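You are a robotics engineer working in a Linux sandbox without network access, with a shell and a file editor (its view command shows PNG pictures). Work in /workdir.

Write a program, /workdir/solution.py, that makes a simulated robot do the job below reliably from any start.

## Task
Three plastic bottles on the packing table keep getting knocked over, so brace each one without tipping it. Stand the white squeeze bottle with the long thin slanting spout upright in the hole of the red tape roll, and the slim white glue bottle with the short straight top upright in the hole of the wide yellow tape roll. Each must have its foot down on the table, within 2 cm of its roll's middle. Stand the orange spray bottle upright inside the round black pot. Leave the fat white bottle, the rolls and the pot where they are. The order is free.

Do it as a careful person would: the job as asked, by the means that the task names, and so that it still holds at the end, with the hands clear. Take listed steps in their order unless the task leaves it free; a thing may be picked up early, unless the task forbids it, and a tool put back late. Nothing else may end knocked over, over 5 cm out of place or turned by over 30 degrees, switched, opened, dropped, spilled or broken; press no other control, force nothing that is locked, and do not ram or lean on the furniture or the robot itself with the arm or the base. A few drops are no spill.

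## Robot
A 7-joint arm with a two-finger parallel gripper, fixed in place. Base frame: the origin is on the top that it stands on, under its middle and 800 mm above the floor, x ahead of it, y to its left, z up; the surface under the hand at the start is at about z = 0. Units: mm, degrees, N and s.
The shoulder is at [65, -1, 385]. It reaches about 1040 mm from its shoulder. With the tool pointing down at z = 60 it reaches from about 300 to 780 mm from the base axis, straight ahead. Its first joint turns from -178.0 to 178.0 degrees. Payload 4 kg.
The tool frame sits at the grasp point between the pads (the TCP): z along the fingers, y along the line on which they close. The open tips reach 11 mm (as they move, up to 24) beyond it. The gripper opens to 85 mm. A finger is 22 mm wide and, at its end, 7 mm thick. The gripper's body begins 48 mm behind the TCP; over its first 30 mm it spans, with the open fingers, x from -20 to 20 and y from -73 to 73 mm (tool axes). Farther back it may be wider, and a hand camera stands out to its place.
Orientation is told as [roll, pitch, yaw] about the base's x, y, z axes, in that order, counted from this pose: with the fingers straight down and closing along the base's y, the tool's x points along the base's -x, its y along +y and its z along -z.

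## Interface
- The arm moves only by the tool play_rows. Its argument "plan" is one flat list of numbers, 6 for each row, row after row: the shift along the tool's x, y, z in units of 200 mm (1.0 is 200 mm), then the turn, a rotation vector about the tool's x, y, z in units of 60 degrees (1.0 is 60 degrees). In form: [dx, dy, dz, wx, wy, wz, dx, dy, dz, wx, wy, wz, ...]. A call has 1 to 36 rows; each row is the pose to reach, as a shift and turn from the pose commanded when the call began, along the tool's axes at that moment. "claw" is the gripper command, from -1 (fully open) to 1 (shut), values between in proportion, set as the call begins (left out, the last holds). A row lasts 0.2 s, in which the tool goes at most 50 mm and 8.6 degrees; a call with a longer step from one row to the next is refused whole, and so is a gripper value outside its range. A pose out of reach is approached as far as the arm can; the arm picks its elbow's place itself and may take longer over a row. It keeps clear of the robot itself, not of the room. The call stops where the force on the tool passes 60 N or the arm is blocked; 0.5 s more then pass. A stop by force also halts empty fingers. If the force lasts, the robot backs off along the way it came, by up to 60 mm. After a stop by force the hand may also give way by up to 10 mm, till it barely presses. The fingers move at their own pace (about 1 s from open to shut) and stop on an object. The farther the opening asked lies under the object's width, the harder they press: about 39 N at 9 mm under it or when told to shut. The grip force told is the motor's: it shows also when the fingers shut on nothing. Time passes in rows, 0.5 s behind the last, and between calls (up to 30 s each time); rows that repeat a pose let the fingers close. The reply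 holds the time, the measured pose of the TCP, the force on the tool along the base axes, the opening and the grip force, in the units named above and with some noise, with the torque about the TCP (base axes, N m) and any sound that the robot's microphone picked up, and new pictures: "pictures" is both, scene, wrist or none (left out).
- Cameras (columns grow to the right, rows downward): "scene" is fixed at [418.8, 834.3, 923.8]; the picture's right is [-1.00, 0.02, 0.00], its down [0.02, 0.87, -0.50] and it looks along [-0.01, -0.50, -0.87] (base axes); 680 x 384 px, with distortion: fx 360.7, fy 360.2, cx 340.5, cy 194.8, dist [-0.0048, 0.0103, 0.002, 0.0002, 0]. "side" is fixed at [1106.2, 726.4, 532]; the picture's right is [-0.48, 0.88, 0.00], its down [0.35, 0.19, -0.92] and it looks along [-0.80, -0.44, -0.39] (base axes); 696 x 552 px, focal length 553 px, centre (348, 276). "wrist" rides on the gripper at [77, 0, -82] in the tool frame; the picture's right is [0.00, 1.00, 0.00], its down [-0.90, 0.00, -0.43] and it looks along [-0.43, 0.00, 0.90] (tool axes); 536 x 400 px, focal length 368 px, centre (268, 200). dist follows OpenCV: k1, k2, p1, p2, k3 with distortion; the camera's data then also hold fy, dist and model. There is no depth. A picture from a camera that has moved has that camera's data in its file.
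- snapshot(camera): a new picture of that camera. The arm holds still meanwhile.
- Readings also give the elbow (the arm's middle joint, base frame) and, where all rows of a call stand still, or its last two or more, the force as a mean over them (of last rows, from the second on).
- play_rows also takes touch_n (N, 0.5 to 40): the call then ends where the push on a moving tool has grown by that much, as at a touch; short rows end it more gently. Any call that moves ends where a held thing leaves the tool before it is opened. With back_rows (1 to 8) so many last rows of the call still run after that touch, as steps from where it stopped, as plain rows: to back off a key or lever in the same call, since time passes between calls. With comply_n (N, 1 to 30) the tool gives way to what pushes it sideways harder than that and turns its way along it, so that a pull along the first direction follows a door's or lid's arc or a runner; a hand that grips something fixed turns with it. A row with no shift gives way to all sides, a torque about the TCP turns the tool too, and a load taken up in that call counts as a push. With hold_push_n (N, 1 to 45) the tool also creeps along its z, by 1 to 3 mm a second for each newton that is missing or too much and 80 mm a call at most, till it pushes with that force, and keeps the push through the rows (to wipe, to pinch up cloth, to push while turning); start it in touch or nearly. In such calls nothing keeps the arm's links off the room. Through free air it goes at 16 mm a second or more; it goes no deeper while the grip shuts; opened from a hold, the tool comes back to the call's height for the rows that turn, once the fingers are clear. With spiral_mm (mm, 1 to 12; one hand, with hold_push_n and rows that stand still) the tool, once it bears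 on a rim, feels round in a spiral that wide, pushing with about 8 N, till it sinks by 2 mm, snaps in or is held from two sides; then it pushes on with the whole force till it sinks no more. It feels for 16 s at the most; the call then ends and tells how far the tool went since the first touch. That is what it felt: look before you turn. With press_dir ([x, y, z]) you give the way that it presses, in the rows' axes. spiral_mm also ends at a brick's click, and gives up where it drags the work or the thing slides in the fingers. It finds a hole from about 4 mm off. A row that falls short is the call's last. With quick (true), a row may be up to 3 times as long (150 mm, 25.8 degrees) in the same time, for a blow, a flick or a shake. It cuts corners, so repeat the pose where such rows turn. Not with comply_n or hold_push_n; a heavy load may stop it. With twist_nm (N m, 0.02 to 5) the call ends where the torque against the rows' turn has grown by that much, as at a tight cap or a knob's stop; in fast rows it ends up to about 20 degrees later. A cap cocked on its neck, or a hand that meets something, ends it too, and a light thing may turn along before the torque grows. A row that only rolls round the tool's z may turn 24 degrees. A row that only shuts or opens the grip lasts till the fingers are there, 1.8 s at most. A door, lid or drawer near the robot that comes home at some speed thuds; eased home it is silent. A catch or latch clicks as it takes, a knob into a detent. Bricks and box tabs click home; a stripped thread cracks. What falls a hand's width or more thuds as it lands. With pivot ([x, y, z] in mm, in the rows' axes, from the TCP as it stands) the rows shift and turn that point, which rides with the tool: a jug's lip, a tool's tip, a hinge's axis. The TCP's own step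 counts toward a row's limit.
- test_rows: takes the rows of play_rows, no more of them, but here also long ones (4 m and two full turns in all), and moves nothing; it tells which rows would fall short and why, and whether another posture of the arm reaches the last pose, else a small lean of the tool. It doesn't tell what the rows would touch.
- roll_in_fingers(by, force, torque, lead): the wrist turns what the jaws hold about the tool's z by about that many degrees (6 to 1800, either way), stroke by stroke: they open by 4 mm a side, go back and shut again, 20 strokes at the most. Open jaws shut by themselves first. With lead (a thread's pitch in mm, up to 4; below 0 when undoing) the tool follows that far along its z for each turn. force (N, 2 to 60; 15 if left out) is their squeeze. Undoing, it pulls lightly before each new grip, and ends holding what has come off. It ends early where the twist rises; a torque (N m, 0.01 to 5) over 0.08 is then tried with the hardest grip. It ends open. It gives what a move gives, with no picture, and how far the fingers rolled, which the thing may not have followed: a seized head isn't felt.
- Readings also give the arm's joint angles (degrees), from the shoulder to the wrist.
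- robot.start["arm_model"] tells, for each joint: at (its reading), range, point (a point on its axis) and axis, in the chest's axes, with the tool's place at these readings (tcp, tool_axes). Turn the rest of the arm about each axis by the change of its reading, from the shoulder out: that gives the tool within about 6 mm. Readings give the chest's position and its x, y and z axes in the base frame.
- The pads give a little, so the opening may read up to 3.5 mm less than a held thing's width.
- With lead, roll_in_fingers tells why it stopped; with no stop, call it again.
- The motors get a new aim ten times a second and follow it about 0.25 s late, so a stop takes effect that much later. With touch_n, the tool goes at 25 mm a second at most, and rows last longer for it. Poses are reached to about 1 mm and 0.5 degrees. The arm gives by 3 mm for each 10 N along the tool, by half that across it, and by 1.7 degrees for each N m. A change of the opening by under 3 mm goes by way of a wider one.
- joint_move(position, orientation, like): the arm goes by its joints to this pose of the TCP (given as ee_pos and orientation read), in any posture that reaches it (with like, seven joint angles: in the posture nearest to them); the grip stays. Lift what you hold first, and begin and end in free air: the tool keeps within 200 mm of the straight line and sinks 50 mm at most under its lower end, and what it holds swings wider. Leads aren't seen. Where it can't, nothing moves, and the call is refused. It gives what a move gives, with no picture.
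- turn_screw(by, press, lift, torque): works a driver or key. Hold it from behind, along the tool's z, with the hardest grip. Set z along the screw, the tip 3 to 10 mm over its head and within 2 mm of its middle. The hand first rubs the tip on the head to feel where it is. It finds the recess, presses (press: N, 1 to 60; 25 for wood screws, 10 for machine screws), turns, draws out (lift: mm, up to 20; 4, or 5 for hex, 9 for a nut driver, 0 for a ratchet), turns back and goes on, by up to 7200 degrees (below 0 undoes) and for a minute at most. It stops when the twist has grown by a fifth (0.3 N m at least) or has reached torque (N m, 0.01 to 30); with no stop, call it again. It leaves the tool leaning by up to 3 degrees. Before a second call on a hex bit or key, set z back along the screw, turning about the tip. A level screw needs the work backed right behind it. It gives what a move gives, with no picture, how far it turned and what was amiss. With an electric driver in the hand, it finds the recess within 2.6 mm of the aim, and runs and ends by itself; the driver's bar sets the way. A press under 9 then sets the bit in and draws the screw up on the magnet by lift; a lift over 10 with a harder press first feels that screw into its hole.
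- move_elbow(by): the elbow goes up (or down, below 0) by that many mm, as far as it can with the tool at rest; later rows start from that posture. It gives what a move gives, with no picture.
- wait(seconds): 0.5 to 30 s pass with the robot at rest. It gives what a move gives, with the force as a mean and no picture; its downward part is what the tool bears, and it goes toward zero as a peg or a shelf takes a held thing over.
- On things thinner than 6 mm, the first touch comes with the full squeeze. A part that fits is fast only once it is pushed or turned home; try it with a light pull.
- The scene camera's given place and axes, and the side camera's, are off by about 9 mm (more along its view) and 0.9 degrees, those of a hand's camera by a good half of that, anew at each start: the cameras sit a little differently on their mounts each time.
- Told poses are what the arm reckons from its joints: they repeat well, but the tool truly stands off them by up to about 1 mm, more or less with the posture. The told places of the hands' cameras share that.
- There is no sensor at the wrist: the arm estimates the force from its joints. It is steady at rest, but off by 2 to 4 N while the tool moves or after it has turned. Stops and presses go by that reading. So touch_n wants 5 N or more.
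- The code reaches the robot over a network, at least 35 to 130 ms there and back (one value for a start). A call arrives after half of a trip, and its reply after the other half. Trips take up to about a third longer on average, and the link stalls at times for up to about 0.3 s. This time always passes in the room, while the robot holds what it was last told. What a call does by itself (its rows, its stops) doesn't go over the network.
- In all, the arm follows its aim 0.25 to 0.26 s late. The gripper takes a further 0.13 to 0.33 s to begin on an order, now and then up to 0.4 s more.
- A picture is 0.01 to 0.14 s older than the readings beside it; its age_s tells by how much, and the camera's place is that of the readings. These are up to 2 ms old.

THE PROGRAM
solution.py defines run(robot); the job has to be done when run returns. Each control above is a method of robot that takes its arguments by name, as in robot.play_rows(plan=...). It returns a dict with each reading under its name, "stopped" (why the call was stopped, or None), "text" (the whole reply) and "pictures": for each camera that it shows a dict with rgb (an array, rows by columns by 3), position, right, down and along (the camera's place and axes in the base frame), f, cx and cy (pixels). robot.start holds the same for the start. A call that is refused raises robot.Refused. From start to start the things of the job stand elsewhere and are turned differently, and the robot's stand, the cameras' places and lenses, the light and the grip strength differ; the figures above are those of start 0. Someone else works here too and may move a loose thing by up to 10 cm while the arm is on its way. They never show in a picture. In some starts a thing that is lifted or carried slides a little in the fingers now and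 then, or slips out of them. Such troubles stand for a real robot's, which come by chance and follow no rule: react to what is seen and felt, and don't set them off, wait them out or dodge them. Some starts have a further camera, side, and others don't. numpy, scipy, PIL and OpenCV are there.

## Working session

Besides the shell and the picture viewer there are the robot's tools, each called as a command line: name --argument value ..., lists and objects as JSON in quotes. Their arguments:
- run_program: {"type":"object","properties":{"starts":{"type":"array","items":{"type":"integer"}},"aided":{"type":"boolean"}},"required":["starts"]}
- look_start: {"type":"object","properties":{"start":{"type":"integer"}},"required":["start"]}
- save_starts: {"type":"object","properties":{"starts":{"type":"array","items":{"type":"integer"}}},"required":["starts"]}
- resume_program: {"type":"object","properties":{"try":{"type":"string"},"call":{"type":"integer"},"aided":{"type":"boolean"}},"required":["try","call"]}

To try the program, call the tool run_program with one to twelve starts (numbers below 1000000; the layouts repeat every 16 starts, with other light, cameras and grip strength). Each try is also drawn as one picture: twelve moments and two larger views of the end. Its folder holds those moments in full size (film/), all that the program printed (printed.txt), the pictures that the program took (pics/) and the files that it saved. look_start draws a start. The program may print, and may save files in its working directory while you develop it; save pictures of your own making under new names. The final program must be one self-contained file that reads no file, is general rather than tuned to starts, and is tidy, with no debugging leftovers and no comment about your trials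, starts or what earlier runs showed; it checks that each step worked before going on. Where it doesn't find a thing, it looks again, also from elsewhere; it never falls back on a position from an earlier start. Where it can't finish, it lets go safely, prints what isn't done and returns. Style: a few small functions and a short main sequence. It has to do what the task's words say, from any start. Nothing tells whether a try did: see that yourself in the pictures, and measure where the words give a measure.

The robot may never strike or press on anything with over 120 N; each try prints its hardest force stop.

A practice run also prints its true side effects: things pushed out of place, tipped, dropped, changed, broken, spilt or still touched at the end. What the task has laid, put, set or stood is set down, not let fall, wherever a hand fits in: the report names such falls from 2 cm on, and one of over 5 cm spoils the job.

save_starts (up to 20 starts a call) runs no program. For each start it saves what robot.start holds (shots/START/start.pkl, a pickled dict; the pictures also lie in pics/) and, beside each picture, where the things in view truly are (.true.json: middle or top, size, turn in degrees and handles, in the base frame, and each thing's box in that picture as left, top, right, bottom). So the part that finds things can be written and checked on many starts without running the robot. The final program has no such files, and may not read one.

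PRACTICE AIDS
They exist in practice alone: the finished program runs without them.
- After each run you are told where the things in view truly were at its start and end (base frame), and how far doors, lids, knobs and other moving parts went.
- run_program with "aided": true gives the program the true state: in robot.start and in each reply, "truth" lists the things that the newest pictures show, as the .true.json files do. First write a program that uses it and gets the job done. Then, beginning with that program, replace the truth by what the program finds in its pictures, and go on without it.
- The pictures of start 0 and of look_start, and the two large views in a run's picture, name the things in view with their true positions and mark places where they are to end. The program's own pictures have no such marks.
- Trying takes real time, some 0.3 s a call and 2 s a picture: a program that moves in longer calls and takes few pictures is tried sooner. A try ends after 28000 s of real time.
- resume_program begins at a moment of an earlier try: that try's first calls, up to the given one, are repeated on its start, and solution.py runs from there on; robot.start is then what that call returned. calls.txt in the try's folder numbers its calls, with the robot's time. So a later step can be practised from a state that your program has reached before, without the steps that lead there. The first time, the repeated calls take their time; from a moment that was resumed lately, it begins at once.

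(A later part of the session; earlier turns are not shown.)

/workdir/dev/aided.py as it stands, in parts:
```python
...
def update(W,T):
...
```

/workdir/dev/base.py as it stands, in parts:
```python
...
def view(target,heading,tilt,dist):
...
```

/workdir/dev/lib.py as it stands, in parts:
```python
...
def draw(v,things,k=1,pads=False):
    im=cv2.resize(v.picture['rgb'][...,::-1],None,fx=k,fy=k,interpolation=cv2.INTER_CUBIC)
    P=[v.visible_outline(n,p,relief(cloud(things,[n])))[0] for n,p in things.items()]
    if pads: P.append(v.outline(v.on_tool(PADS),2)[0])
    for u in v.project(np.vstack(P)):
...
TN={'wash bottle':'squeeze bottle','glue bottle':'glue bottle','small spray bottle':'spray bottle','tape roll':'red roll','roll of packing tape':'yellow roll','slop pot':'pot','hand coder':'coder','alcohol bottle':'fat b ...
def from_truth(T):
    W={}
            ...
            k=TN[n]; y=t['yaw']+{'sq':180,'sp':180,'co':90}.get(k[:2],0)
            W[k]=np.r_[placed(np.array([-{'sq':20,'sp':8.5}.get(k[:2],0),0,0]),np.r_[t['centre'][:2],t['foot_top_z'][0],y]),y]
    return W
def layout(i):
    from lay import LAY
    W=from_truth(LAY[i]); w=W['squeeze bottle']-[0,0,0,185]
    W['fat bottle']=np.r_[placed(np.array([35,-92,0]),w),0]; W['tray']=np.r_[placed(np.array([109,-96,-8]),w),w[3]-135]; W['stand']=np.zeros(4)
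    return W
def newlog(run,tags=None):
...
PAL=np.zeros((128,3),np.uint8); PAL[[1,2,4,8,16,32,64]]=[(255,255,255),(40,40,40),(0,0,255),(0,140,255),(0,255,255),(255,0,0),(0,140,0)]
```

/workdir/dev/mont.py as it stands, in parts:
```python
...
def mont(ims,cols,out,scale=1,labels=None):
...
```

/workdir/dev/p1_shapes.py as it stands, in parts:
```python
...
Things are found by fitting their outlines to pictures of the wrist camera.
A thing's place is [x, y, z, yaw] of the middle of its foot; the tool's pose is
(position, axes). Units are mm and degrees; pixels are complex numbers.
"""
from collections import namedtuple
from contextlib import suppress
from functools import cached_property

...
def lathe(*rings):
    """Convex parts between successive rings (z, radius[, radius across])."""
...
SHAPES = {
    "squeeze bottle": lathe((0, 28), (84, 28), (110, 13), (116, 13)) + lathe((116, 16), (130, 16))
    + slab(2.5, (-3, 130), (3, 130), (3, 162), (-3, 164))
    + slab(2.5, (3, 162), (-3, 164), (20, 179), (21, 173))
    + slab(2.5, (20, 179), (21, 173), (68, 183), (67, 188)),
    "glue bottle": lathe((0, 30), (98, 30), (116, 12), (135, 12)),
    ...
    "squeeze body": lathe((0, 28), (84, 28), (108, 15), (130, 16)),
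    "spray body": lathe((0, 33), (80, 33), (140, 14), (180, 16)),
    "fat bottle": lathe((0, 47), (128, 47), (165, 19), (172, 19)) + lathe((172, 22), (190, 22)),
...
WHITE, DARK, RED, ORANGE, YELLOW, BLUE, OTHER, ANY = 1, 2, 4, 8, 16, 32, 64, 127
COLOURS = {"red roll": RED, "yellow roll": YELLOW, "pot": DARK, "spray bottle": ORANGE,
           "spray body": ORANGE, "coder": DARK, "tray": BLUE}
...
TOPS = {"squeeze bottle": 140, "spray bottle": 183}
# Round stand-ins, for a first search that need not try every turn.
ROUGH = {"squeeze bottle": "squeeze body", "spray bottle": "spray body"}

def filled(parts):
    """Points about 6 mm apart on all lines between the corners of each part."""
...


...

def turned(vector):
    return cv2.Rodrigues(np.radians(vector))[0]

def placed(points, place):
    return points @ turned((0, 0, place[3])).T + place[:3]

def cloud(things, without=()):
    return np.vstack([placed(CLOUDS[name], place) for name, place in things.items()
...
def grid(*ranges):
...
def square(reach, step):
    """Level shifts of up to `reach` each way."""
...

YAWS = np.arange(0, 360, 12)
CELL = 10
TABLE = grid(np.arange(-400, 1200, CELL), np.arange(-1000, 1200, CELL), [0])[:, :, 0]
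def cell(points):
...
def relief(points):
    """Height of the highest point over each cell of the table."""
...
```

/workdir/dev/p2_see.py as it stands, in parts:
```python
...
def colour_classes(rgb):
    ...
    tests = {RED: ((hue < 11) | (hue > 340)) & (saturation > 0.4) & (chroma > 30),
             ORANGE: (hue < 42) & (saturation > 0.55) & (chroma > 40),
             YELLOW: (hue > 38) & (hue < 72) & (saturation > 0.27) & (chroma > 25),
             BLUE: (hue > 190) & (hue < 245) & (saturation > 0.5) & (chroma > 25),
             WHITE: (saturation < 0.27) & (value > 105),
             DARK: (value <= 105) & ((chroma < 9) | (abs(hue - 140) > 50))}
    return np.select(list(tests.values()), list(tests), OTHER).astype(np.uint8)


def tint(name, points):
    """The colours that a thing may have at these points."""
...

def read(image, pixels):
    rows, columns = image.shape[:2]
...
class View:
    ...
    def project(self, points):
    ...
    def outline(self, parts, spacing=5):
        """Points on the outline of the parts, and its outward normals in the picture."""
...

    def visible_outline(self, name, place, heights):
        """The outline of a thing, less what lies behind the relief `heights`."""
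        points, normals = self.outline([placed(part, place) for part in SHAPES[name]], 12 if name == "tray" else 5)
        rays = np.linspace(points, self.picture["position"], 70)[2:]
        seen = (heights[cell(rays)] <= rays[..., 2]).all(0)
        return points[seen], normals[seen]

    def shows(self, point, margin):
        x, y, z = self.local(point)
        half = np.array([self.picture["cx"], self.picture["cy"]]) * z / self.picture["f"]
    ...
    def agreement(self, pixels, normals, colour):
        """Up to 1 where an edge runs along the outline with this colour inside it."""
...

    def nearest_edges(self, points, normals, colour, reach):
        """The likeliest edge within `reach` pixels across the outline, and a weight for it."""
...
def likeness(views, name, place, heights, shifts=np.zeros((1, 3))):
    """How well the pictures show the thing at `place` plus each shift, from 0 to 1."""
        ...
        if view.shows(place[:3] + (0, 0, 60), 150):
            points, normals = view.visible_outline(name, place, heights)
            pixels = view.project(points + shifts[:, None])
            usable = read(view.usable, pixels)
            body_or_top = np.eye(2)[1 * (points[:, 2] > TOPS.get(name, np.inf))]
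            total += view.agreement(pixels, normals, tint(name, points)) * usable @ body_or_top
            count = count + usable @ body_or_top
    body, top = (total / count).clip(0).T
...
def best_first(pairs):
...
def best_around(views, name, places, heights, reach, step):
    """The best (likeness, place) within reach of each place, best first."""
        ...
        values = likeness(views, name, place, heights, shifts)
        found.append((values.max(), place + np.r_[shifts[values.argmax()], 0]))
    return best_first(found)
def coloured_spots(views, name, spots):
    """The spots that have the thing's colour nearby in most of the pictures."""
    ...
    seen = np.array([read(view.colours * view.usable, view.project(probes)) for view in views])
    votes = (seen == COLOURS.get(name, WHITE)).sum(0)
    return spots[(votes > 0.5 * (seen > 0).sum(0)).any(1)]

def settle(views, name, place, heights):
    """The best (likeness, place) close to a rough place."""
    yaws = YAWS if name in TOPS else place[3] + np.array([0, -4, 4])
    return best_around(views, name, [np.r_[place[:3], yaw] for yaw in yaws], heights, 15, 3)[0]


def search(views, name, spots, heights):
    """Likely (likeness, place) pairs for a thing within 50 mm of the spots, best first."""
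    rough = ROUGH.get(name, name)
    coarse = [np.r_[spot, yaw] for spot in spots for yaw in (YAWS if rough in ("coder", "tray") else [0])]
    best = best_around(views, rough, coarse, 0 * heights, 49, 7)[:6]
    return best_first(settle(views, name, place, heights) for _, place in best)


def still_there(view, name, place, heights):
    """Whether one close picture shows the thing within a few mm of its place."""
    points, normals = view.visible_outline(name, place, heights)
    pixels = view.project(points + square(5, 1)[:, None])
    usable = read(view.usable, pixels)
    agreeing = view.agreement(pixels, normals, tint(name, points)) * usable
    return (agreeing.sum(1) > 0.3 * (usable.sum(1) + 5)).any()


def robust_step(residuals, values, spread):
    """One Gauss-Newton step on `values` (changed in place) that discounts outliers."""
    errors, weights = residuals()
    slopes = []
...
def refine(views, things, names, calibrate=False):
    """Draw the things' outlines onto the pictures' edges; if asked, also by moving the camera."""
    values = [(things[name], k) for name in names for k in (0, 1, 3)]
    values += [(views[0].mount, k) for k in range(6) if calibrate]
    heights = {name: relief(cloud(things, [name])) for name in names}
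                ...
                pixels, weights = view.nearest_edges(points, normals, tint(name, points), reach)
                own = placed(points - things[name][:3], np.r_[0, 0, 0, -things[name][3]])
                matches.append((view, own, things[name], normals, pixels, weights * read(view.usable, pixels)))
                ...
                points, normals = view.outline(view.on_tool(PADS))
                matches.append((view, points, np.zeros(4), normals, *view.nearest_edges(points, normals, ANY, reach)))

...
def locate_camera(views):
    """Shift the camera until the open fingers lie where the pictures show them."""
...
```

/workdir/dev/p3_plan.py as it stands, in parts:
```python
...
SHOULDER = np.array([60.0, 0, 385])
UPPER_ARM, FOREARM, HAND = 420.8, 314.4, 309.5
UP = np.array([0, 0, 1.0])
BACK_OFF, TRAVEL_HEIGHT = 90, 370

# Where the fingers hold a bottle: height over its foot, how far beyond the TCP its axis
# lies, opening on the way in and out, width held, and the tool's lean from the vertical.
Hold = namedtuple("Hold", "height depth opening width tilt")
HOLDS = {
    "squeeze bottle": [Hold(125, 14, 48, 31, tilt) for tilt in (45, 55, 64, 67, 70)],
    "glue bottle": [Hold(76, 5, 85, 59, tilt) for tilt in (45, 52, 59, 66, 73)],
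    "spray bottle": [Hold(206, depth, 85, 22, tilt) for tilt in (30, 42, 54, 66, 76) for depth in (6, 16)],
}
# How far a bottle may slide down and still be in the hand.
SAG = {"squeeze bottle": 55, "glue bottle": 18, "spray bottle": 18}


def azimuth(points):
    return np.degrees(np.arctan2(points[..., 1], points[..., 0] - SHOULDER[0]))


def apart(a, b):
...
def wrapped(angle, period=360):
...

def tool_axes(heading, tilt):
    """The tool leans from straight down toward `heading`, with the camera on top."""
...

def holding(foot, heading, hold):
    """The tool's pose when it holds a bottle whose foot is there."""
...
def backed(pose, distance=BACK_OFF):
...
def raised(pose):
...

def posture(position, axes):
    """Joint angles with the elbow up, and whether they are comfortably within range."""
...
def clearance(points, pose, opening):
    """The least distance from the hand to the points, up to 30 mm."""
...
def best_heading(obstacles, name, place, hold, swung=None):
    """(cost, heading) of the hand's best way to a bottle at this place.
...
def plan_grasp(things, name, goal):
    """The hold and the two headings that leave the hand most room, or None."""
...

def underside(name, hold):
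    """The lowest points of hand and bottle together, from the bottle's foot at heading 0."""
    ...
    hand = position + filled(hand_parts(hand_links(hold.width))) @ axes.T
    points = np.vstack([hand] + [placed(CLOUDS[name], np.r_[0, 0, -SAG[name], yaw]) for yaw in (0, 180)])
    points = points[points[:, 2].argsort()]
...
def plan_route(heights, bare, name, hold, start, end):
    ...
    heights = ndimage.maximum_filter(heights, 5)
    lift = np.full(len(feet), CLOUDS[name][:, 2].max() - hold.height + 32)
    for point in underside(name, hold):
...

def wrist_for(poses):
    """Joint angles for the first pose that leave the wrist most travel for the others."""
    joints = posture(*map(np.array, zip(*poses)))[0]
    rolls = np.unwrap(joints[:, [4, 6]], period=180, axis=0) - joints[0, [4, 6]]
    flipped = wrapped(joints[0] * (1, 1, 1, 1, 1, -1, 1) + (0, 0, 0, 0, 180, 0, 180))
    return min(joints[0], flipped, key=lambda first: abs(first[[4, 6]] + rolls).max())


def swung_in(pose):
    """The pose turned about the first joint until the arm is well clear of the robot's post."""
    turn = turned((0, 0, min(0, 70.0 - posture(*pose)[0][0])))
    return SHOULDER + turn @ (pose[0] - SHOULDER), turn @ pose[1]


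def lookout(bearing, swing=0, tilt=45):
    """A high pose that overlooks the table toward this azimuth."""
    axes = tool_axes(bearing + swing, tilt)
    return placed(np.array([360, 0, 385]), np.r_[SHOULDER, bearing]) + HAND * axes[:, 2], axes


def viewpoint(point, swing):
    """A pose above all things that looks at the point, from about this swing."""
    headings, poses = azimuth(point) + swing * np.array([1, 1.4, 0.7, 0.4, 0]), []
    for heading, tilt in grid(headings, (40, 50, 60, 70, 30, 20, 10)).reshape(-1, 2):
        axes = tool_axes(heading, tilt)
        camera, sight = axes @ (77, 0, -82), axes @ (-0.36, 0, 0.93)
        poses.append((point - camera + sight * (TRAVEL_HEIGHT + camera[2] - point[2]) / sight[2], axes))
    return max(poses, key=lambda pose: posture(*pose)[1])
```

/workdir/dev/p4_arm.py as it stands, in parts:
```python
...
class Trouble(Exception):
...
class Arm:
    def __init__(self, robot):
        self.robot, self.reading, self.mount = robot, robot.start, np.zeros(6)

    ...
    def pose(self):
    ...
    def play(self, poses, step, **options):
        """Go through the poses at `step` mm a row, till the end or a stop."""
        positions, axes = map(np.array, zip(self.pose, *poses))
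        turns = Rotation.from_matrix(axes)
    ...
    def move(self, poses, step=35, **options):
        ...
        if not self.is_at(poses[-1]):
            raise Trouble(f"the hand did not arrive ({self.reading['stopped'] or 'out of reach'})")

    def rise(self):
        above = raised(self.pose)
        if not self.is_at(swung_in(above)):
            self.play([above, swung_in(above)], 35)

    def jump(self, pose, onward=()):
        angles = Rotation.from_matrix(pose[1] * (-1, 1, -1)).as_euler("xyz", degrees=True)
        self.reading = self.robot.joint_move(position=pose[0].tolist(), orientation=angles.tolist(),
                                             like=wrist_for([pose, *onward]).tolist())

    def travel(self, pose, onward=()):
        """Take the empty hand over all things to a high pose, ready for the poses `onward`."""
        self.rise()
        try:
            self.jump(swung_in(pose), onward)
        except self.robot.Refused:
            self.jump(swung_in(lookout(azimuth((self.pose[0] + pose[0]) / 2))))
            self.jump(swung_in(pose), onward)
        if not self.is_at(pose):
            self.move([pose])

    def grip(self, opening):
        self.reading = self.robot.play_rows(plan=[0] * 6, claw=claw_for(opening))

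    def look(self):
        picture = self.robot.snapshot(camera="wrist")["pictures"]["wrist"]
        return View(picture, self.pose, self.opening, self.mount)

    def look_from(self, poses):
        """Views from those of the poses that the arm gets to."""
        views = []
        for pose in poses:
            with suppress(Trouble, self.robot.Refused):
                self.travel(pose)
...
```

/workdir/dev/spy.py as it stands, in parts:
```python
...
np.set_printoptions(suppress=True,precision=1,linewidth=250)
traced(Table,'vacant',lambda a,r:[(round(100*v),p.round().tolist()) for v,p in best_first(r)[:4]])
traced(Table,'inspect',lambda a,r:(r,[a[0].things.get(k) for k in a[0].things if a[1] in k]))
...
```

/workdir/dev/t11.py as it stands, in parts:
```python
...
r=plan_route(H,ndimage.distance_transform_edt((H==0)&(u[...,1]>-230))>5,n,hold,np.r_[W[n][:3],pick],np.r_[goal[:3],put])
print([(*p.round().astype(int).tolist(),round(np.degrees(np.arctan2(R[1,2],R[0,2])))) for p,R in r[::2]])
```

View /workdir/v/fp.png

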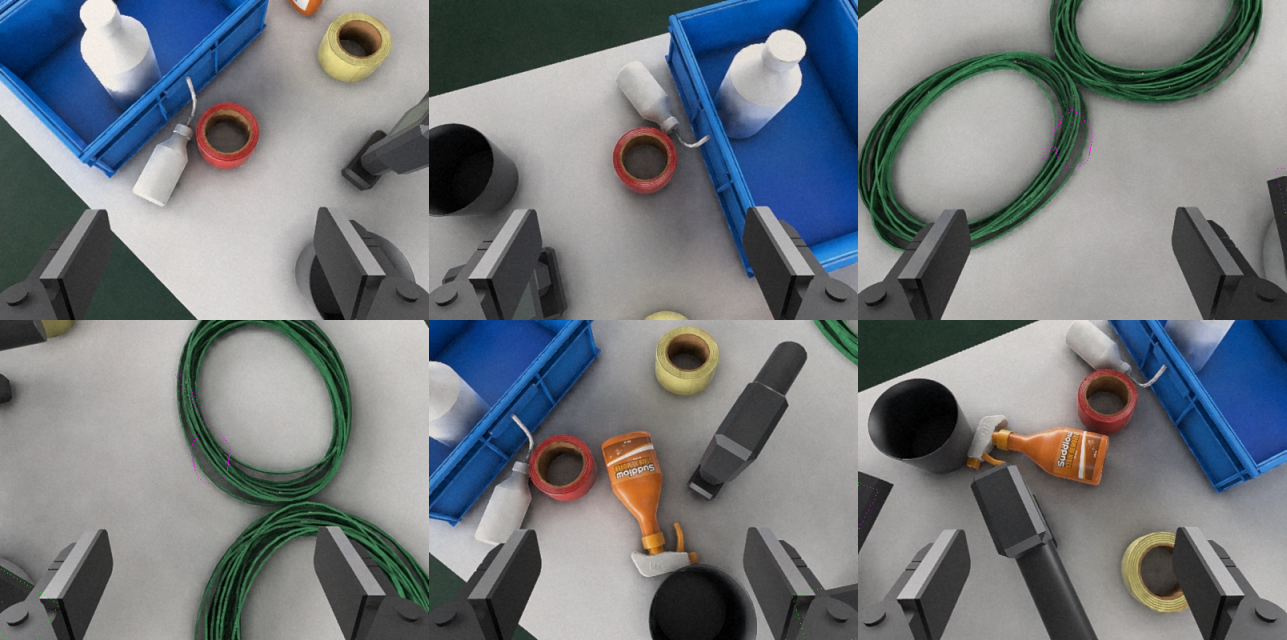

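```bash
cd /workdir/dev; cp p[1-9]_*.py old/; cat > ed.py <<'E'
def sub(f,a,b):
    s=open(f).read(); assert s.count(a)==1,(f,a,s.count(a)); open(f,'w').write(s.replace(a,b))
def between(f,a,b,new):
    s=open(f).read(); i=s.index(a); j=s.index(b,i+1) if b else len(s); open(f,'w').write(s[:i]+new+s[j:])
E
python - <<'E'
from ed import *
f='p1_shapes.py'
between(f,"A thing's place is",'from collections','''A thing's place is [x, y, z, yaw, lean, spin]: the middle of its foot, its turn
about the vertical, its lean that way, and its turn about its own axis. The tool's
pose is (position, axes). Units are mm and degrees; pixels are complex numbers.
"""
''')
sub(f,'lathe((0, 33), (80, 33), (140, 14), (180, 16))','lathe((0, 41, 26), (80, 41, 26), (140, 14), (180, 16))')
between(f,'# Round stand-ins','def filled','''# Stand-ins without that part, for a first search that need not try every turn.
ROUGH = {"squeeze bottle": "squeeze body", "spray bottle": "spray body"}
YAWS = np.arange(0, 360, 12)
ROUGH_YAWS = {"spray bottle": YAWS[:15:2], "tray": YAWS[:15], "coder": YAWS}
HOLES = {"red roll": 41, "yellow roll": 41, "pot": 55}


''')
sub(f,'YAWS = np.arange(0, 360, 12)\nCELL','CELL')
between(f,'def filled','def turned','''def filled(parts, hole=0):
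    """Points about 6 mm apart on all lines between the corners of each part."""
    lines = [np.linspace(part[:, None], part[None], int(np.ptp(part, axis=0).max() / 4) + 2)
             for part in parts]
    points = np.vstack([line.reshape(-1, 3) for line in lines])
    points = points[np.hypot(points[:, 0], points[:, 1]) >= hole]
    return points[np.unique((points / 6).round() @ (1, 1e3, 1e6), return_index=True)[1]]


CLOUDS = {name: filled(parts, HOLES.get(name, 0)) for name, parts in SHAPES.items()}
UP = np.array([0, 0, 1.0])


''')
between(f,'def placed','def cloud','''def rotation(place):
    return turned(place[3] * UP) @ turned((0, place[4], 0)) @ turned(place[5] * UP)


def placed(points, place):
    return points @ rotation(place).T + place[:3]


def standing(spot, yaw=0):
    return np.r_[spot[:3], yaw, 0.0, 0.0]


def leaning(name, spot, yaw, lean):
    """The place of a bottle that touches the ground and has its middle over the spot."""
    place = np.r_[0.0, 0, 0, yaw, lean, 90]
    place[:3] = spot - np.r_[placed(60 * UP, place)[:2], placed(CLOUDS[name], place)[:, 2].min()]
    return place


''')
f='p2_see.py'
sub(f,'''            total += view.agreement(pixels, normals, tint(name, points)) * usable @ body_or_top
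''','''            agreement = view.agreement(pixels, normals, tint(name, points))
            if name not in COLOURS:
                agreement *= view.white_at(placed(np.linspace(40 * UP, 115 * UP, 8), place) + shifts[:, None])
            total += agreement * usable @ body_or_top
''')
sub(f,'''    def nearest_edges(''','''    def white_at(self, points):
        """For each row of points, whether at least half of it is white."""
        return (read(self.colours, self.project(points)) == WHITE).mean(1, keepdims=True) >= 0.5

    def nearest_edges(''')
sub(f,'place + np.r_[shifts[values.argmax()], 0]','place + standing(shifts[values.argmax()])')
between(f,'def settle','def still_there','''def settle(views, name, place, heights):
    """The best upright (likeness, place) close to a rough place."""
    yaws = YAWS if name in TOPS else place[3] + np.array([0, -4, 4])
    return best_around(views, name, [standing(place, yaw) for yaw in yaws], heights, 15, 3)[0]


def search(views, name, spots, heights):
    """Likely (likeness, place) pairs for a thing that stands within 50 mm of the spots."""
    rough = [standing(spot, yaw) for spot in spots for yaw in ROUGH_YAWS.get(name, [0])]
    best = best_around(views, ROUGH.get(name, name), rough, 0 * heights, 49, 7)[:6]
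    return [settle(views, name, place, heights) for _, place in best]


def search_fallen(views, name, spots, heights, leans=(90,)):
    """Likely (likeness, place) pairs for a bottle that leans or lies near the spots."""
    body, found = ROUGH.get(name, name), []
    rough = [leaning(body, spot, yaw, lean) for spot in spots for yaw in YAWS for lean in leans]
    nudges = grid([0], [0], (-6, 0, 6), (-4, 0, 4), (-5, 0, 5), [0]).reshape(-1, 6)
    for _, place in best_around(views, body, rough, 0 * heights, 49, 7)[:10]:
        for scale in (1, 1, 0.4):
            place = best_around(views, body, place + scale * nudges, heights, 8, 2)[0][1]
        found.append(best_around(views, name, [np.r_[place[:5], spin] for spin in YAWS + 6], heights, 4, 2)[0])
    return found


''')
sub(f,'''    values = [(things[name], k) for name in names for k in (0, 1, 3)]
''','''    values = [(things[name], k) for name in names for k in (range(6) if things[name][4] else (0, 1, 3))]
''')
sub(f,'own = placed(points - things[name][:3], np.r_[0, 0, 0, -things[name][3]])','own = (points - things[name][:3]) @ rotation(things[name])')
sub(f,'np.zeros(4)','np.zeros(6)')

f='p3_plan.py'
between(f,'UP = np','def azimuth','''BACK_OFF, TRAVEL_HEIGHT = 90, 370

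# How the fingers hold a bottle: the height over its foot, how far beyond the TCP its axis
# lies, the opening on the way in and out, the width held, the tool's lean from the bottle's
# axis, the height to carry it at, and how far it may slide down and still be in the hand.
Hold = namedtuple("Hold", "height depth opening width tilt lift sag", defaults=(30, 18))
HOLDS = {
    "squeeze bottle": [Hold(125, 14, 48, 31, tilt, 95, 55) for tilt in (45, 55, 64, 67, 70)],
    "glue bottle": [Hold(76, 5, 85, 59, tilt, 85) for tilt in (45, 52, 59, 66, 73)],
    "spray bottle": [Hold(208, depth, 85, 23, tilt, 42) for tilt in (30, 42, 54, 66, 76) for depth in (6, 16)],
}
RIGHTING_HOLDS = {name: [Hold(*hold, tilt) for hold in holds for tilt in (45, 58, 66, 74, 82, 90)] for name, holds in {
    "squeeze bottle": [(123, 12, 48, 31), (70, 8, 74, 55), (45, 8, 74, 55)],
    "glue bottle": [(126, 12, 44, 23), (80, 8, 78, 59), (50, 8, 78, 59)],
    "spray bottle": [(148, 12, 44, 27), (206, 6, 70, 23)]}.items()}


''')
between(f,'def tool_axes','def holding','''def tool_axes(heading, tilt, side=0):
    """The tool leans from straight down toward `heading`, with the camera on top."""
    angles = np.stack(np.broadcast_arrays(heading, side, -tilt), -1)
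    return Rotation.from_euler("ZXY", angles, degrees=True).as_matrix() * (1, -1, -1)


def tool_angles(axes):
    heading, side, back = Rotation.from_matrix(axes * (1, -1, -1)).as_euler("ZXY", degrees=True)
    return heading, -back, side


''')
sub(f,'placed(CLOUDS[name], np.r_[0, 0, -SAG[name], yaw])','placed(CLOUDS[name], standing(-hold.sag * UP, yaw))')
sub(f,'np.full(len(feet), CLOUDS[name][:, 2].max() - hold.height + 32)','np.full(len(feet), hold.lift)')
sub(f,'def underside','''def righting(place, spin, hold, turn):
    """Poses from the grasp of a fallen bottle until it is upright and turned by `turn`."""
    position, axes = holding(np.zeros(3), spin, hold)
    upright = np.r_[placed(45 * UP, place)[:2], place[2] + 5, place[3] + turn, 0, place[5]]
    return [(placed(position, stage), rotation(stage) @ axes) for stage in np.linspace(place, upright, 7)]


def plan_righting(things, name, ground):
    """The hold and the poses that set a fallen bottle upright with most room, or None."""
    place, plans = things[name], []
    obstacles = np.vstack([cloud(things, [name]), ground + square(200, 8)])
    for hold in RIGHTING_HOLDS[name]:
        for spin in range(0, 360, 15):
            grasp = righting(place, spin, hold, 0)[0]
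            if grasp[1][2, 2] > -0.3 or hold.height > TOPS.get(name, np.inf) and spin % 180:
                continue
            way_in = [raised(backed(grasp))] + [backed(grasp, distance) for distance in (BACK_OFF, 50, 20, 0)]
            own = min(clearance(placed(CLOUDS[name], place), pose, hold.opening) for pose in way_in)
            for turn in range(-90, 91, 30):
                way = righting(place, spin, hold, turn)
                if own > 1 and posture(*stacked(way_in + way))[1].all() and wrist_for(way_in + way)[1]:
                    room = min(clearance(obstacles, pose, hold.opening) for pose in way_in + way)
                    if room > 2:
                        plans.append((60 / room + 25 / own + hold.tilt / 20 + abs(turn) / 90
                                      + 4 * abs(grasp[1][2, 1]), hold, way))
    return min(plans, key=lambda plan: plan[0])[1:] if plans else None


def underside''')
sub(f,'def posture','''def stacked(poses):
    return map(np.array, zip(*poses))


def posture''')
between(f,'def wrist_for','def swung_in','''def wrist_for(poses):
    """Joint angles for the first pose, and whether they leave the wrist travel for the others."""
    joints = posture(*stacked(poses))[0]
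    rolls = np.unwrap(joints[:, [4, 6]], period=180, axis=0) - joints[0, [4, 6]]
    options = joints[0], wrapped(joints[0] * (1, 1, 1, 1, 1, -1, 1) + (0, 0, 0, 0, 180, 0, 180))
    travel = [max(abs(first[[4, 6]] + rolls).max(), 150) for first in options]
    return options[np.argmin(travel)], min(travel) < 168


def arc(start, end):
    """Poses from start to end that take the wrist round the first joint."""
    ends = []
    for position, axes in (start, end):
        wrist, (heading, *leans) = position - HAND * axes[:, 2], tool_angles(axes)
        ends.append([azimuth(wrist), apart(wrist, SHOULDER), position[2], wrapped(heading - azimuth(wrist)), *leans])
    bearing, out, height, swing, *leans = np.linspace(*ends, 20)[1:].T
    axes = tool_axes(bearing + swing, *leans)
    positions = SHOULDER + out[:, None] * tool_axes(bearing, 0)[..., 0] + HAND * axes[..., 2]
    return list(zip(np.c_[positions[:, :2], height], axes))


''')
between(f,'def lookout',None,'''def lookout(bearing, swing=0, tilt=45):
    """A high pose that overlooks the table toward this azimuth."""
    axes = tool_axes(bearing + swing, tilt)
    return placed(np.array([360, 0, 385]), standing(SHOULDER, bearing)) + HAND * axes[:, 2], axes


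def viewpoints(point, bias):
    """Two poses above all things that look at the point, from either side of the swing `bias`."""
    swings, tilts = grid(np.arange(-130, 131, 10), np.arange(10, 71, 5)).reshape(-1, 2).T
    axes = tool_axes(azimuth(point) + swings, tilts)
    camera, sight = axes @ (77, 0, -82), axes @ (-0.36, 0, 0.93)
    positions = point - camera + sight * (TRAVEL_HEIGHT + camera[:, 2:] - point[2]) / sight[:, 2:]
    joints, reachable = posture(positions, axes)
    costs = 2 * abs(tilts - 45) + (swings - bias) ** 2 / 300 + 1000 * (~reachable | (abs(joints).max(1) > 150))
    pairs = costs[:, None] + costs + 2 * abs(swings[:, None] - swings - 80)
    return [(positions[k], axes[k]) for k in np.unravel_index(pairs.argmin(), pairs.shape) if reachable[k]]


''')
f='p4_arm.py'
sub(f,'positions, axes = map(np.array, zip(self.pose, *poses))','positions, axes = stacked([self.pose, *poses])')
between(f,'    def rise','    def grip','''    def rise(self):
        if not self.is_at(raised(self.pose)):
            self.play([raised(self.pose)], 45)

    def swing_to(self, pose):
        if not self.is_at(pose):
            with suppress(self.robot.Refused):
                self.play(arc(self.pose, pose), 45)

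    def jump(self, pose, joints):
        angles = Rotation.from_matrix(pose[1] * (-1, 1, -1)).as_euler("xyz", degrees=True)
        self.reading = self.robot.joint_move(position=pose[0].tolist(), orientation=angles.tolist(),
                                             like=[min(joints[0], 70), *joints[1:].tolist()])

    def travel(self, pose, onward=()):
        """Take the empty hand over all things to a high pose, ready for the poses `onward`."""
        self.rise()
        joints = wrist_for([pose, *onward])[0]
        if joints[5] * self.reading["joint angles"][5] > 0:
            self.swing_to(pose)
        if not self.is_at(pose) or abs(joints - self.reading["joint angles"]).max() > 45:
            self.swing_to(swung_in(self.pose))
            try:
                self.jump(swung_in(pose), joints)
            except self.robot.Refused:
                between = swung_in(lookout(azimuth((self.pose[0] + pose[0]) / 2)))
                self.jump(between, posture(*between)[0])
                self.jump(swung_in(pose), joints)
            self.swing_to(pose)
        if not self.is_at(pose):
            raise Trouble("the hand did not arrive")

''')
sub(f,'like=[min(joints[0], 70), *joints[1:].tolist()]','like=np.r_[min(joints[0], 70), joints[1:]].tolist()')
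E
cat > p5_table.py <<'E'
# ---------------------------------------------------------------- the things on the table

# The things in the order in which they are sought, each with the least likeness that counts.
LEAST = {"red roll": 0.15, "yellow roll": 0.15, "pot": 0.25, "spray bottle": 0.17, "glue bottle": 0.36,
         "fat bottle": 0.3, "tray": 0.2, "squeeze bottle": 0.22, "coder": 0.2}
# A bottle whose upright likeness is below this may have fallen.
UPRIGHT = {"squeeze bottle": 0.36, "spray bottle": 0.3, "glue bottle": 0.52}
HOLDERS = {"squeeze bottle": "red roll", "spray bottle": "pot", "glue bottle": "yellow roll"}
SPOTS = np.array([spot for spot in TABLE[::10, ::10].reshape(-1, 3)
                  if 200 < apart(spot, SHOULDER) < 1020 and abs(azimuth(spot)) < 120])


class Table:
    """Where the things are, as far as the pictures tell."""

    def __init__(self, arm):
        self.arm, self.things = arm, {"stand": np.zeros(6)}
        self.overview, self.close_ups = [], {}
        self.variation = cycle((0, 20, -20, 10, -10))

    def heights(self, without):
        return relief(cloud(self.things, [without]))

    def ground(self, place):
        """The spot under the place that would bear a bottle: in the tray, in the pot or on the table."""
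        tray, pot = (self.things.get(name, standing(np.full(3, 1e4))) for name in ("tray", "pot"))
        in_tray = (abs((place[:3] - tray[:3]) @ rotation(tray))[:2] < (125, 190)).all()
        return np.r_[place[:2], 8 * in_tray + 4 * (apart(place, pot) < 40)]

    def bare(self, without):
        """For each cell, how far the white table top is free all round it."""
        seen = np.array([read(view.colours * view.usable, view.project(TABLE)) for view in self.overview])
        white = (seen == WHITE).sum(0) > 0.4 * (seen > 0).sum(0)
        return CELL * ndimage.distance_transform_edt(white & (self.heights(without) == 0))

    def sweep(self):
        """Look over the whole table, near and far."""
        shift = next(self.variation)
        bearings = np.linspace(76, -42, 5) + shift / 2
        self.overview = self.arm.look_from([lookout(bearing, 60 + shift, 22) for bearing in bearings[:4]]
                                           + [lookout(bearing, shift) for bearing in bearings[::-1]])

    def possible(self, name, found):
        """Those of the (likeness, place) pairs that do not put the thing inside another, best first."""
        others = cloud(self.things, [name] if "bottle" in name else LEAST)
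        return best_first((value, place) for value, place in found
                          if np.linalg.norm(others - placed(85 * UP, place), axis=1).min() > 17)

    def candidates(self, name, seek=search):
        """The three places where the overview best shows the thing."""
        spots = coloured_spots(self.overview, name, SPOTS)
        if name == "tray" and "fat bottle" in self.things:
            spots = spots[apart(spots, self.things["fat bottle"]) < 190]
        return [place for _, place in self.possible(name, seek(self.overview, name, spots, self.heights(name)))[:3]]

    def guesses(self, name):
        """Places worth a close look: where the thing was, then what new sweeps suggest."""
        yield from [self.things.pop(name)] * 2 if name in self.things else self.candidates(name)
        for _ in range(2):
            self.sweep()
            yield from self.candidates(name)
            if name in HOLDERS:
                yield from self.candidates(name, search_fallen)

    def recognise(self, views, name, guess):
        """The (likeness, place) pairs that close views allow near a guess, best first."""
        heights, spots = self.heights(name), guess[:3] + square(100, 100)
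        if "bottle" in name:
            guess, spots = standing(self.ground(guess), guess[3]), np.array([self.ground(spot) for spot in spots])
        found = self.possible(name, search(views, name, spots, heights) + [settle(views, name, guess, heights)])
        if name in UPRIGHT and all(value < UPRIGHT[name] for value, _ in found):
            found += search_fallen(views, name, spots, heights, range(15, 121, 15))
            found += search_fallen(views, name, spots + 49 * UP, heights, [1])
        return self.possible(name, found)

    def inspect(self, name, guess):
        """Look closely at a place, and note where the thing is if it is near."""
        views = self.arm.look_from(viewpoints(placed(60 * UP, guess), next(self.variation)))
        found = self.recognise(views, name, guess)
        if not found or found[0][0] < LEAST[name]:
            return False
        place = found[0][1]
        if "bottle" in name and abs(place[4]) < 10 and place[2] < 25:
            place = standing(self.ground(placed(60 * UP, place)), place[3] + place[5])
        self.things[name], self.close_ups[name] = place, views
        refine(views, self.things, [name])
        return True

    def find(self, name):
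        if not any(self.inspect(name, guess) for guess in self.guesses(name)):
            raise Trouble(f"the {name} is nowhere to be seen")
        return self.things[name]

    def survey(self):
        """Find all things, and with their help how the camera sits on the hand."""
        self.sweep()
        locate_camera(self.overview)
        holders = {name: place for name in HOLDERS.values() for place in self.candidates(name)[:1]}
        self.things.update(holders)
        refine(self.overview, self.things, holders, calibrate=True)
        for name in LEAST:
            with suppress(Trouble):
                self.find(name)
        exact = [name for name in self.close_ups if name not in ("tray", "coder")]
        for name in exact:
            self.things[name][2] = self.ground(self.things[name])[2] * (name != "pot")
        for _ in range(2):
            refine(sum(self.close_ups.values(), self.overview), self.things, exact, calibrate=True)

    def is_braced(self, name):
        holder, bottle = self.find(HOLDERS[name]), self.find(name)
        return not bottle[4] and apart(bottle, holder) < (30 if HOLDERS[name] == "pot" else 20)


E
sed -i 's/^from functools import cached_property/from functools import cached_property\nfrom itertools import cycle/' p1_shapes.py
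cat > p6_job.py <<'E'
# ---------------------------------------------------------------- the job

def check_hold(arm, hold):
    if abs(arm.opening - hold.width) > 7:
        raise Trouble("the fingers do not hold the bottle as they should")


def in_hand(arm, hold):
    """[x, y, z, heading] of the foot of a bottle that is held upright."""
    return np.r_[backed(arm.pose, -hold.depth)[0] - hold.height * UP, tool_angles(arm.pose[1])[0]]


def reach_for(arm, table, name, hold, way):
    """Bring the open hand up to the bottle, and make sure that it is still there."""
    arm.travel(raised(backed(way[0])), [backed(way[0]), *way])
    arm.move([backed(way[0])], claw=claw_for(hold.opening))
    if not still_there(arm.look(), name, table.things[name], table.heights(name)):
        raise Trouble("the bottle is not where it was")


@contextmanager
def gripping(arm, table, name, hold, way):
    """Grip the bottle at the first pose of the way; afterwards let go and back off."""
    reach_for(arm, table, name, hold, way)
    try:
        arm.move(way[:1], 15)
        arm.grip(hold.width - 12 if hold.width > 40 else 0)
        check_hold(arm, hold)
        yield
    finally:
        table.things[name] = standing(table.ground(in_hand(arm, hold)))
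        arm.grip(hold.opening)
        arm.play([backed(arm.pose)], 15)


def lower(arm, foot, heading, hold, rim):
    """Lower the bottle past the rim until it bears; a second push rules out a false touch."""
    arm.move([holding(foot + (rim + 18) * UP, heading, hold)], 25)
    for _ in range(2):
        check_hold(arm, hold)
        arm.play([holding(foot - 15 * UP, heading, hold)], 10, touch_n=7)


def park(arm, table, name, hold):
    """Stand the bottle that is in the hand on a bare spot nearby."""
    here, by_spout = in_hand(arm, hold), arm.opening < 12
    bare, obstacles = table.bare(name), cloud(table.things, [name])
    final = hold._replace(width=arm.opening, tilt=hold.tilt + 20 * by_spout)
    options = []
    for spot in sorted(TABLE[::4, ::4][bare[::4, ::4] > 70], key=lambda spot: apart(spot, here))[:40]:
        cost, heading = best_heading(obstacles, name, spot, final, 2 * wrapped(here[3] - azimuth(here)))
        options.append((cost + apart(spot, here) / 100, *spot, heading))
    there = np.array(min(options)[1:])
    arm.move(plan_route(table.heights(name), bare > 50, name, hold, here, there), 20)
    lower(arm, there[:3], there[3], final._replace(height=165, depth=5) if by_spout else final, 12)
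    if by_spout:
        arm.grip(hold.opening)
        arm.play([holding(there, there[3], final._replace(height=130, depth=5))], 10)


def stand_up(arm, table, name):
    plan = plan_righting(table.things, name, table.ground(placed(60 * UP, table.things[name])))
    if plan is None:
        raise Trouble("the hand has no room at the fallen bottle")
    hold, way = plan
    with gripping(arm, table, name, hold, way):
        arm.move(way, 12)
        check_hold(arm, hold)
        park(arm, table, name, hold)


def transfer(arm, table, name):
    place, goal = table.things[name], table.ground(table.things[HOLDERS[name]])
    plan = plan_grasp(table.things, name, goal)
    if plan is None:
        raise Trouble("the hand has no room")
    hold, pick, put = plan
    route = plan_route(table.heights(name), table.bare(name) > 50, name, hold, np.r_[place[:3], pick], np.r_[goal, put])
    with gripping(arm, table, name, hold, [holding(place, pick, hold), *route]):
        try:
            arm.move(route, paces(name, hold, route))
            lower(arm, goal, put, hold, CLOUDS[HOLDERS[name]][:, 2].max())
            if in_hand(arm, hold)[2] > goal[2] + 30:
                raise Trouble("the bottle does not go down")
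        except (Trouble, arm.robot.Refused):
            if arm.opening > 2 and arm.reading["finger_force"] > 10:
                park(arm, table, name, hold)
            raise


def brace(arm, table, name):
    """Work until the bottle is seen upright in its holder; tell whether it is."""
    for _ in range(7):
        try:
            if table.is_braced(name):
                return True
            step = stand_up if table.things[name][4] else transfer
            step(arm, table, name)
        except (Trouble, arm.robot.Refused) as trouble:
            print(f"{name}: {trouble}")
            if name not in table.things or HOLDERS[name] not in table.things:
                break
    return False


def run(robot):
    arm = Arm(robot)
    table = Table(arm)
    table.survey()
    for name in HOLDERS:
        brace(arm, table, name)
    undone = [name for name in HOLDERS if not brace(arm, table, name)]
    arm.rise()
    for name in undone:
        print(f"Not done: the {name} does not stand in the {HOLDERS[name]}.")
E
sed -i 's/^from contextlib import suppress/from contextlib import contextmanager, suppress/' p1_shapes.py
python - <<'E'
from ed import *
sub('p3_plan.py','def wrist_for','''def paces(name, hold, route):
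    """Row lengths along a route: brisk over rims, slow where the flat bottle goes broadside."""
    positions, axes = stacked(route[:1] + route)
    steps = np.diff(positions, axis=0)
    broadside = abs((steps * axes[1:, :, 1]).sum(1)) / (np.linalg.norm(steps, axis=1) + 0.1)
    low = positions[1:, 2] < holding(hold.lift * UP, 0, hold)[0][2] + 15
    return np.where(low, 1 / np.hypot(1 / 28, broadside / 14 * (name == "spray bottle")), 40)


def wrist_for''')
sub('p4_arm.py','''            raise Trouble(f"the hand did not arrive ({self.reading['stopped'] or 'out of reach'})")''','''            raise Trouble((self.reading["stopped"] or "the hand did not arrive").split(";")[0])''')
s=open('lib.py').read()
s=s.replace("def from_truth(T):","def six(W): return {k:np.r_[v,0,0][:6] for k,v in W.items()}\ndef from_truth(T):").replace("np.r_[t['centre'][:2],t['foot_top_z'][0],y]),y]","np.r_[t['centre'][:2],t['foot_top_z'][0],y,0,0]),y,0,0]").replace("-[0,0,0,185]","-[0,0,0,185,0,0]").replace("W['stand']=np.zeros(4)\n    return W","W['stand']=np.zeros(4)\n    return six(W)").replace("for n,p in things.items()]\n","for n,p in things.items() if n!='stand']\n")
open('lib.py','w').write(s)
s=open('spy.py').read()
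s=s.replace("'vacant'","'possible'").replace("best_first(r)[:4]","r[:3]").replace("p.round().tolist()","p.round().astype(int).tolist()").replace("job=run","traced(None,'plan_righting',lambda a,r:r and (r[0],r[1][0][0],np.array(tool_angles(r[1][0][1])),np.array(tool_angles(r[1][-1][1]))))\njob=run")
open('spy.py','w').write(s)
E
cat > t15.py <<'E'
from lib import *
np.set_printoptions(suppress=True,precision=1,linewidth=200)
V=newlog('../runs/010_start101'); V[0].mount[:]=[2.34, 3.89, -5.92, 0.5, -0.3, 0.53]
T=Table(None); T.things=layout(5); ims=[]
for n,ix,g in (('squeeze bottle',(34,35),(357,485,0)),('spray bottle',(68,69),(351,340,0)),('squeeze bottle',(43,44),(394,-208,0))):
    t=time.time(); vs=[V[i] for i in ix]; f=T.recognise(vs,n,standing(np.array(g)))
    print(n,'%.0fs'%(time.time()-t),[(round(100*v),p.round()) for v,p in f[:3]],'upright',[round(100*v) for v,p in f if not p[4]][:1])
    if ix[0]==43: break
    T.things[n]=f[0][1]; refine(vs,T.things,[n]); print(T.things[n]); t=time.time()
    ims+=[draw(v,{n:T.things[n],'stand':np.zeros(6)},2)[50:700,0:800] for v in vs]
    r=plan_righting(T.things,n,T.ground(T.things[n])); print(r and (r[0],r[1][0][0],np.array(tool_angles(r[1][0][1])),np.array(tool_angles(r[1][-1][1]))),'%.0fs'%(time.time()-t))
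mont(ims,2,'../v/t15.png',0.7)
E
export OMP_NUM_THREADS=1 OPENBLAS_NUM_THREADS=1; python t15.py
```

```text
squeeze bottle 19s [(34, array([285., 589.,  10., 320.,  48., 198.])), (32, array([319., 576.,   1., 262.,  17.,  54.])), (32, array([289., 590.,   8., 318.,  45., 198.]))] upright [20]
[281.6 590.9   7.6 321.4  51.3 198.9]
(Hold(height=123, depth=12, opening=48, width=31, tilt=74, lift=30, sag=18), array([350.9, 530.8,  95.2]), array([-26.5,  24.3,  14.6]), array([-19.7,  74. ,   0. ])) 10s
spray bottle 20s [(17, array([317., 347.,   0., 180.,   0.,   0.])), (16, array([319., 347.,   0., 180.,   0.,   0.])), (15, array([308., 361.,  35., 290.,  -4., 114.]))] upright [17]
[316.1 347.4   0.  179.1   0.    0. ]
(Hold(height=206, depth=6, opening=70, width=23, tilt=45, lift=30, sag=18), array([311.9, 347.4, 210.2]), array([-0.9, 45. ,  0. ]), array([-0.9, 45. ,  0. ])) 1s
squeeze bottle 20s [(26, array([ 453., -251.,   -0.,   86.,   35.,  138.])), (25, array([ 450., -260.,    8.,   86.,   40.,  270.])), (24, array([ 496., -171.,   10.,  224.,   48.,  150.]))] upright [20]
```

```bash
cd /workdir/dev; export OMP_NUM_THREADS=1 OPENBLAS_NUM_THREADS=1; cat > t16.py <<'E'
from lib import *
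np.set_printoptions(suppress=True,precision=1,linewidth=200)
V=newlog('../runs/010_start101'); V[0].mount[:]=[2.34, 3.89, -5.92, 0.5, -0.3, 0.53]
T=Table(None); T.things=layout(5); ims=[]
for n,ix,g in (('squeeze bottle',(34,35),(357,485,0)),('spray bottle',(68,69),(351,340,0))):
    vs=[V[i] for i in ix]; H=T.heights(n); sp=np.array(g)+square(100,100); b=ROUGH[n]
    r=best_around(vs,b,[leaning(b,s,y,l) for s in sp for y in YAWS for l in (45,90)],0*H,49,7)
    print([(round(100*v),p.round()) for v,p in r[:5]])
    f=best_first(search_fallen(vs,n,sp,H)); print([(round(100*v),p.round()) for v,p in f[:3]],likeness(vs,b,f[0][1],H))
    for v in vs:
        c=v.project(placed(90*UP,f[0][1])); x,y=int(np.clip(c.real-100,0,336)),int(np.clip(c.imag-100,0,200))
        ims+=[draw(v,{n:f[0][1],'stand':np.zeros(6)},2)[2*y:2*y+400,2*x:2*x+400],cv2.resize(PAL[v.colours][y:y+200,x:x+200],None,fx=2,fy=2,interpolation=0)]
mont(ims,4,'../v/t16.png',0.85)
E
python t16.py
```

```text
[(45, array([287., 589.,  20., 312.,  45.,  90.])), (39, array([281., 582.,  20., 324.,  45.,  90.])), (39, array([267., 588.,  28., 336.,  90.,  90.])), (33, array([350., 557.,  20., 180.,  45.,  90.])), (32, array([333., 562.,  20., 168.,  45.,  90.]))]
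[(0, array([269., 584.,  32., 336.,  98.,   6.])), (0, array([345., 550.,  22., 154.,  90.,   6.])), (0, array([388., 544.,  14., 166.,  85.,   6.]))] [0.3]
[(29, array([397., 361.,  26., 180.,  90.,  90.])), (23, array([417., 373.,  26., 192.,  90.,  90.])), (21, array([372., 361.,  18., 180.,  45.,  90.])), (19, array([364., 363.,  18., 192.,  45.,  90.])), (19, array([383., 364.,  18., 204.,  45.,  90.]))]
[(0, array([395., 357.,  30., 184.,  95.,   6.])), (0, array([413., 363.,  30., 190.,  93.,   6.])), (0, array([355., 357.,  26., 192.,  90.,   6.]))] [0.1]
```

View /workdir/v/t16.png

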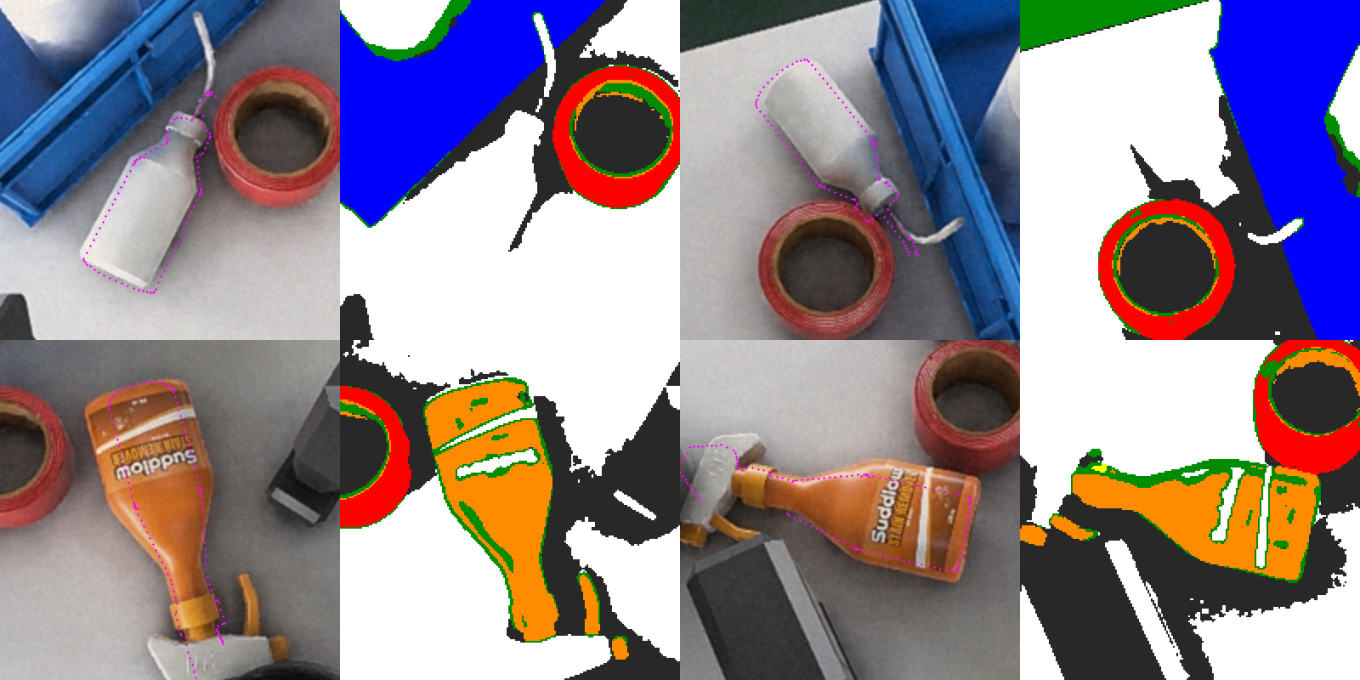

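```bash
cd /workdir/dev; export OMP_NUM_THREADS=1 OPENBLAS_NUM_THREADS=1; python - <<'E'
from ed import *
f='p2_see.py'
between(f,'def tint','def read','')
between(f,'    def visible_outline','    def shows','''    def visible_outline(self, name, place, heights):
        """Points, normals and inside colours of a thing's outline, less what the relief hides."""
        points, normals = self.outline([placed(part, place) for part in SHAPES[name]], 12 if name == "tray" else 5)
        rays = np.linspace(points, self.picture["position"], 70)[2:]
        seen = (heights[cell(rays)] <= rays[..., 2]).all(0)
        top = (points[seen] - place[:3]) @ rotation(place)[:, 2] > TOPS.get(name, np.inf)
        return points[seen], normals[seen], np.where(top, ANY, COLOURS.get(name, WHITE))

''')
s=open(f).read()
s=s.replace('points, normals = view.visible_outline','points, normals, colours = view.visible_outline').replace('tint(name, points)','colours').replace('1 * (points[:, 2] > TOPS.get(name, np.inf))','1 * (colours == ANY)')
s=s.replace('''             WHITE: (saturation < 0.27) & (value > 105),
''','''             WHITE: (saturation < 0.27) & (value > 105),
             WHITE | DARK: (saturation < 0.2) & (value > 75),
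''').replace('self.project(points)) == WHITE)','self.project(points)) & WHITE > 0)').replace('(seen == COLOURS.get(name, WHITE))','(seen & COLOURS.get(name, WHITE) > 0)').replace('ORANGE: (hue < 42) & (saturation > 0.55)','ORANGE: (hue < 42) & (saturation > 0.45)')
open(f,'w').write(s)
sub('p5_table.py','(seen == WHITE)','(seen & WHITE > 0)')
E
grep -n -A10 'def colour_classes' p2_see.py; python t15.py
```

```text
3:def colour_classes(rgb):
4-    hue, saturation, value = cv2.split(cv2.cvtColor(rgb, cv2.COLOR_RGB2HSV))
5-    chroma = saturation * value
6-    tests = {RED: ((hue < 11) | (hue > 340)) & (saturation > 0.4) & (chroma > 30),
7-             ORANGE: (hue < 42) & (saturation > 0.45) & (chroma > 40),
8-             YELLOW: (hue > 38) & (hue < 72) & (saturation > 0.27) & (chroma > 25),
9-             BLUE: (hue > 190) & (hue < 245) & (saturation > 0.5) & (chroma > 25),
10-             WHITE: (saturation < 0.27) & (value > 105),
11-             WHITE | DARK: (saturation < 0.2) & (value > 75),
12-             DARK: (value <= 105) & ((chroma < 9) | (abs(hue - 140) > 50))}
13-    return np.select(list(tests.values()), list(tests), OTHER).astype(np.uint8)
squeeze bottle 19s [(51, array([272., 590.,  28., 334.,  95., 174.])), (47, array([275., 589.,  21., 330.,  75., 198.])), (46, array([271., 588.,  35., 336., 100., 174.]))] upright [21]
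[272.8 591.5  24.3 332.4  90.3 166.6]
(Hold(height=45, depth=8, opening=74, width=55, tilt=90, lift=30, sag=18), array([311.7, 568.6,  31.7]), array([-27.7,  -0.3,  16.6]), array([-10.9,  90. ,  -0. ])) 14s
spray bottle 22s [(45, array([398., 361.,  38., 184.,  97.,  90.])), (43, array([400., 362.,  25., 186.,  87.,  66.])), (43, array([399., 362.,  25., 186.,  87.,  66.]))] upright [17]
[398.9 361.9  33.3 184.8  95.6  81.7]
(Hold(height=148, depth=12, opening=44, width=27, tilt=90, lift=30, sag=18), array([250.9, 350.9,  30.7]), array([-175.9,   -5.6,    6.7]), array([131.5,  90. ,   0. ])) 1s
squeeze bottle 18s [(35, array([ 557., -130.,   10.,  206.,   60.,   42.])), (31, array([ 518., -145.,   12.,  218.,   58.,   42.])), (27, array([ 453., -245.,   10.,   88.,   35.,  270.]))] upright [19]
```

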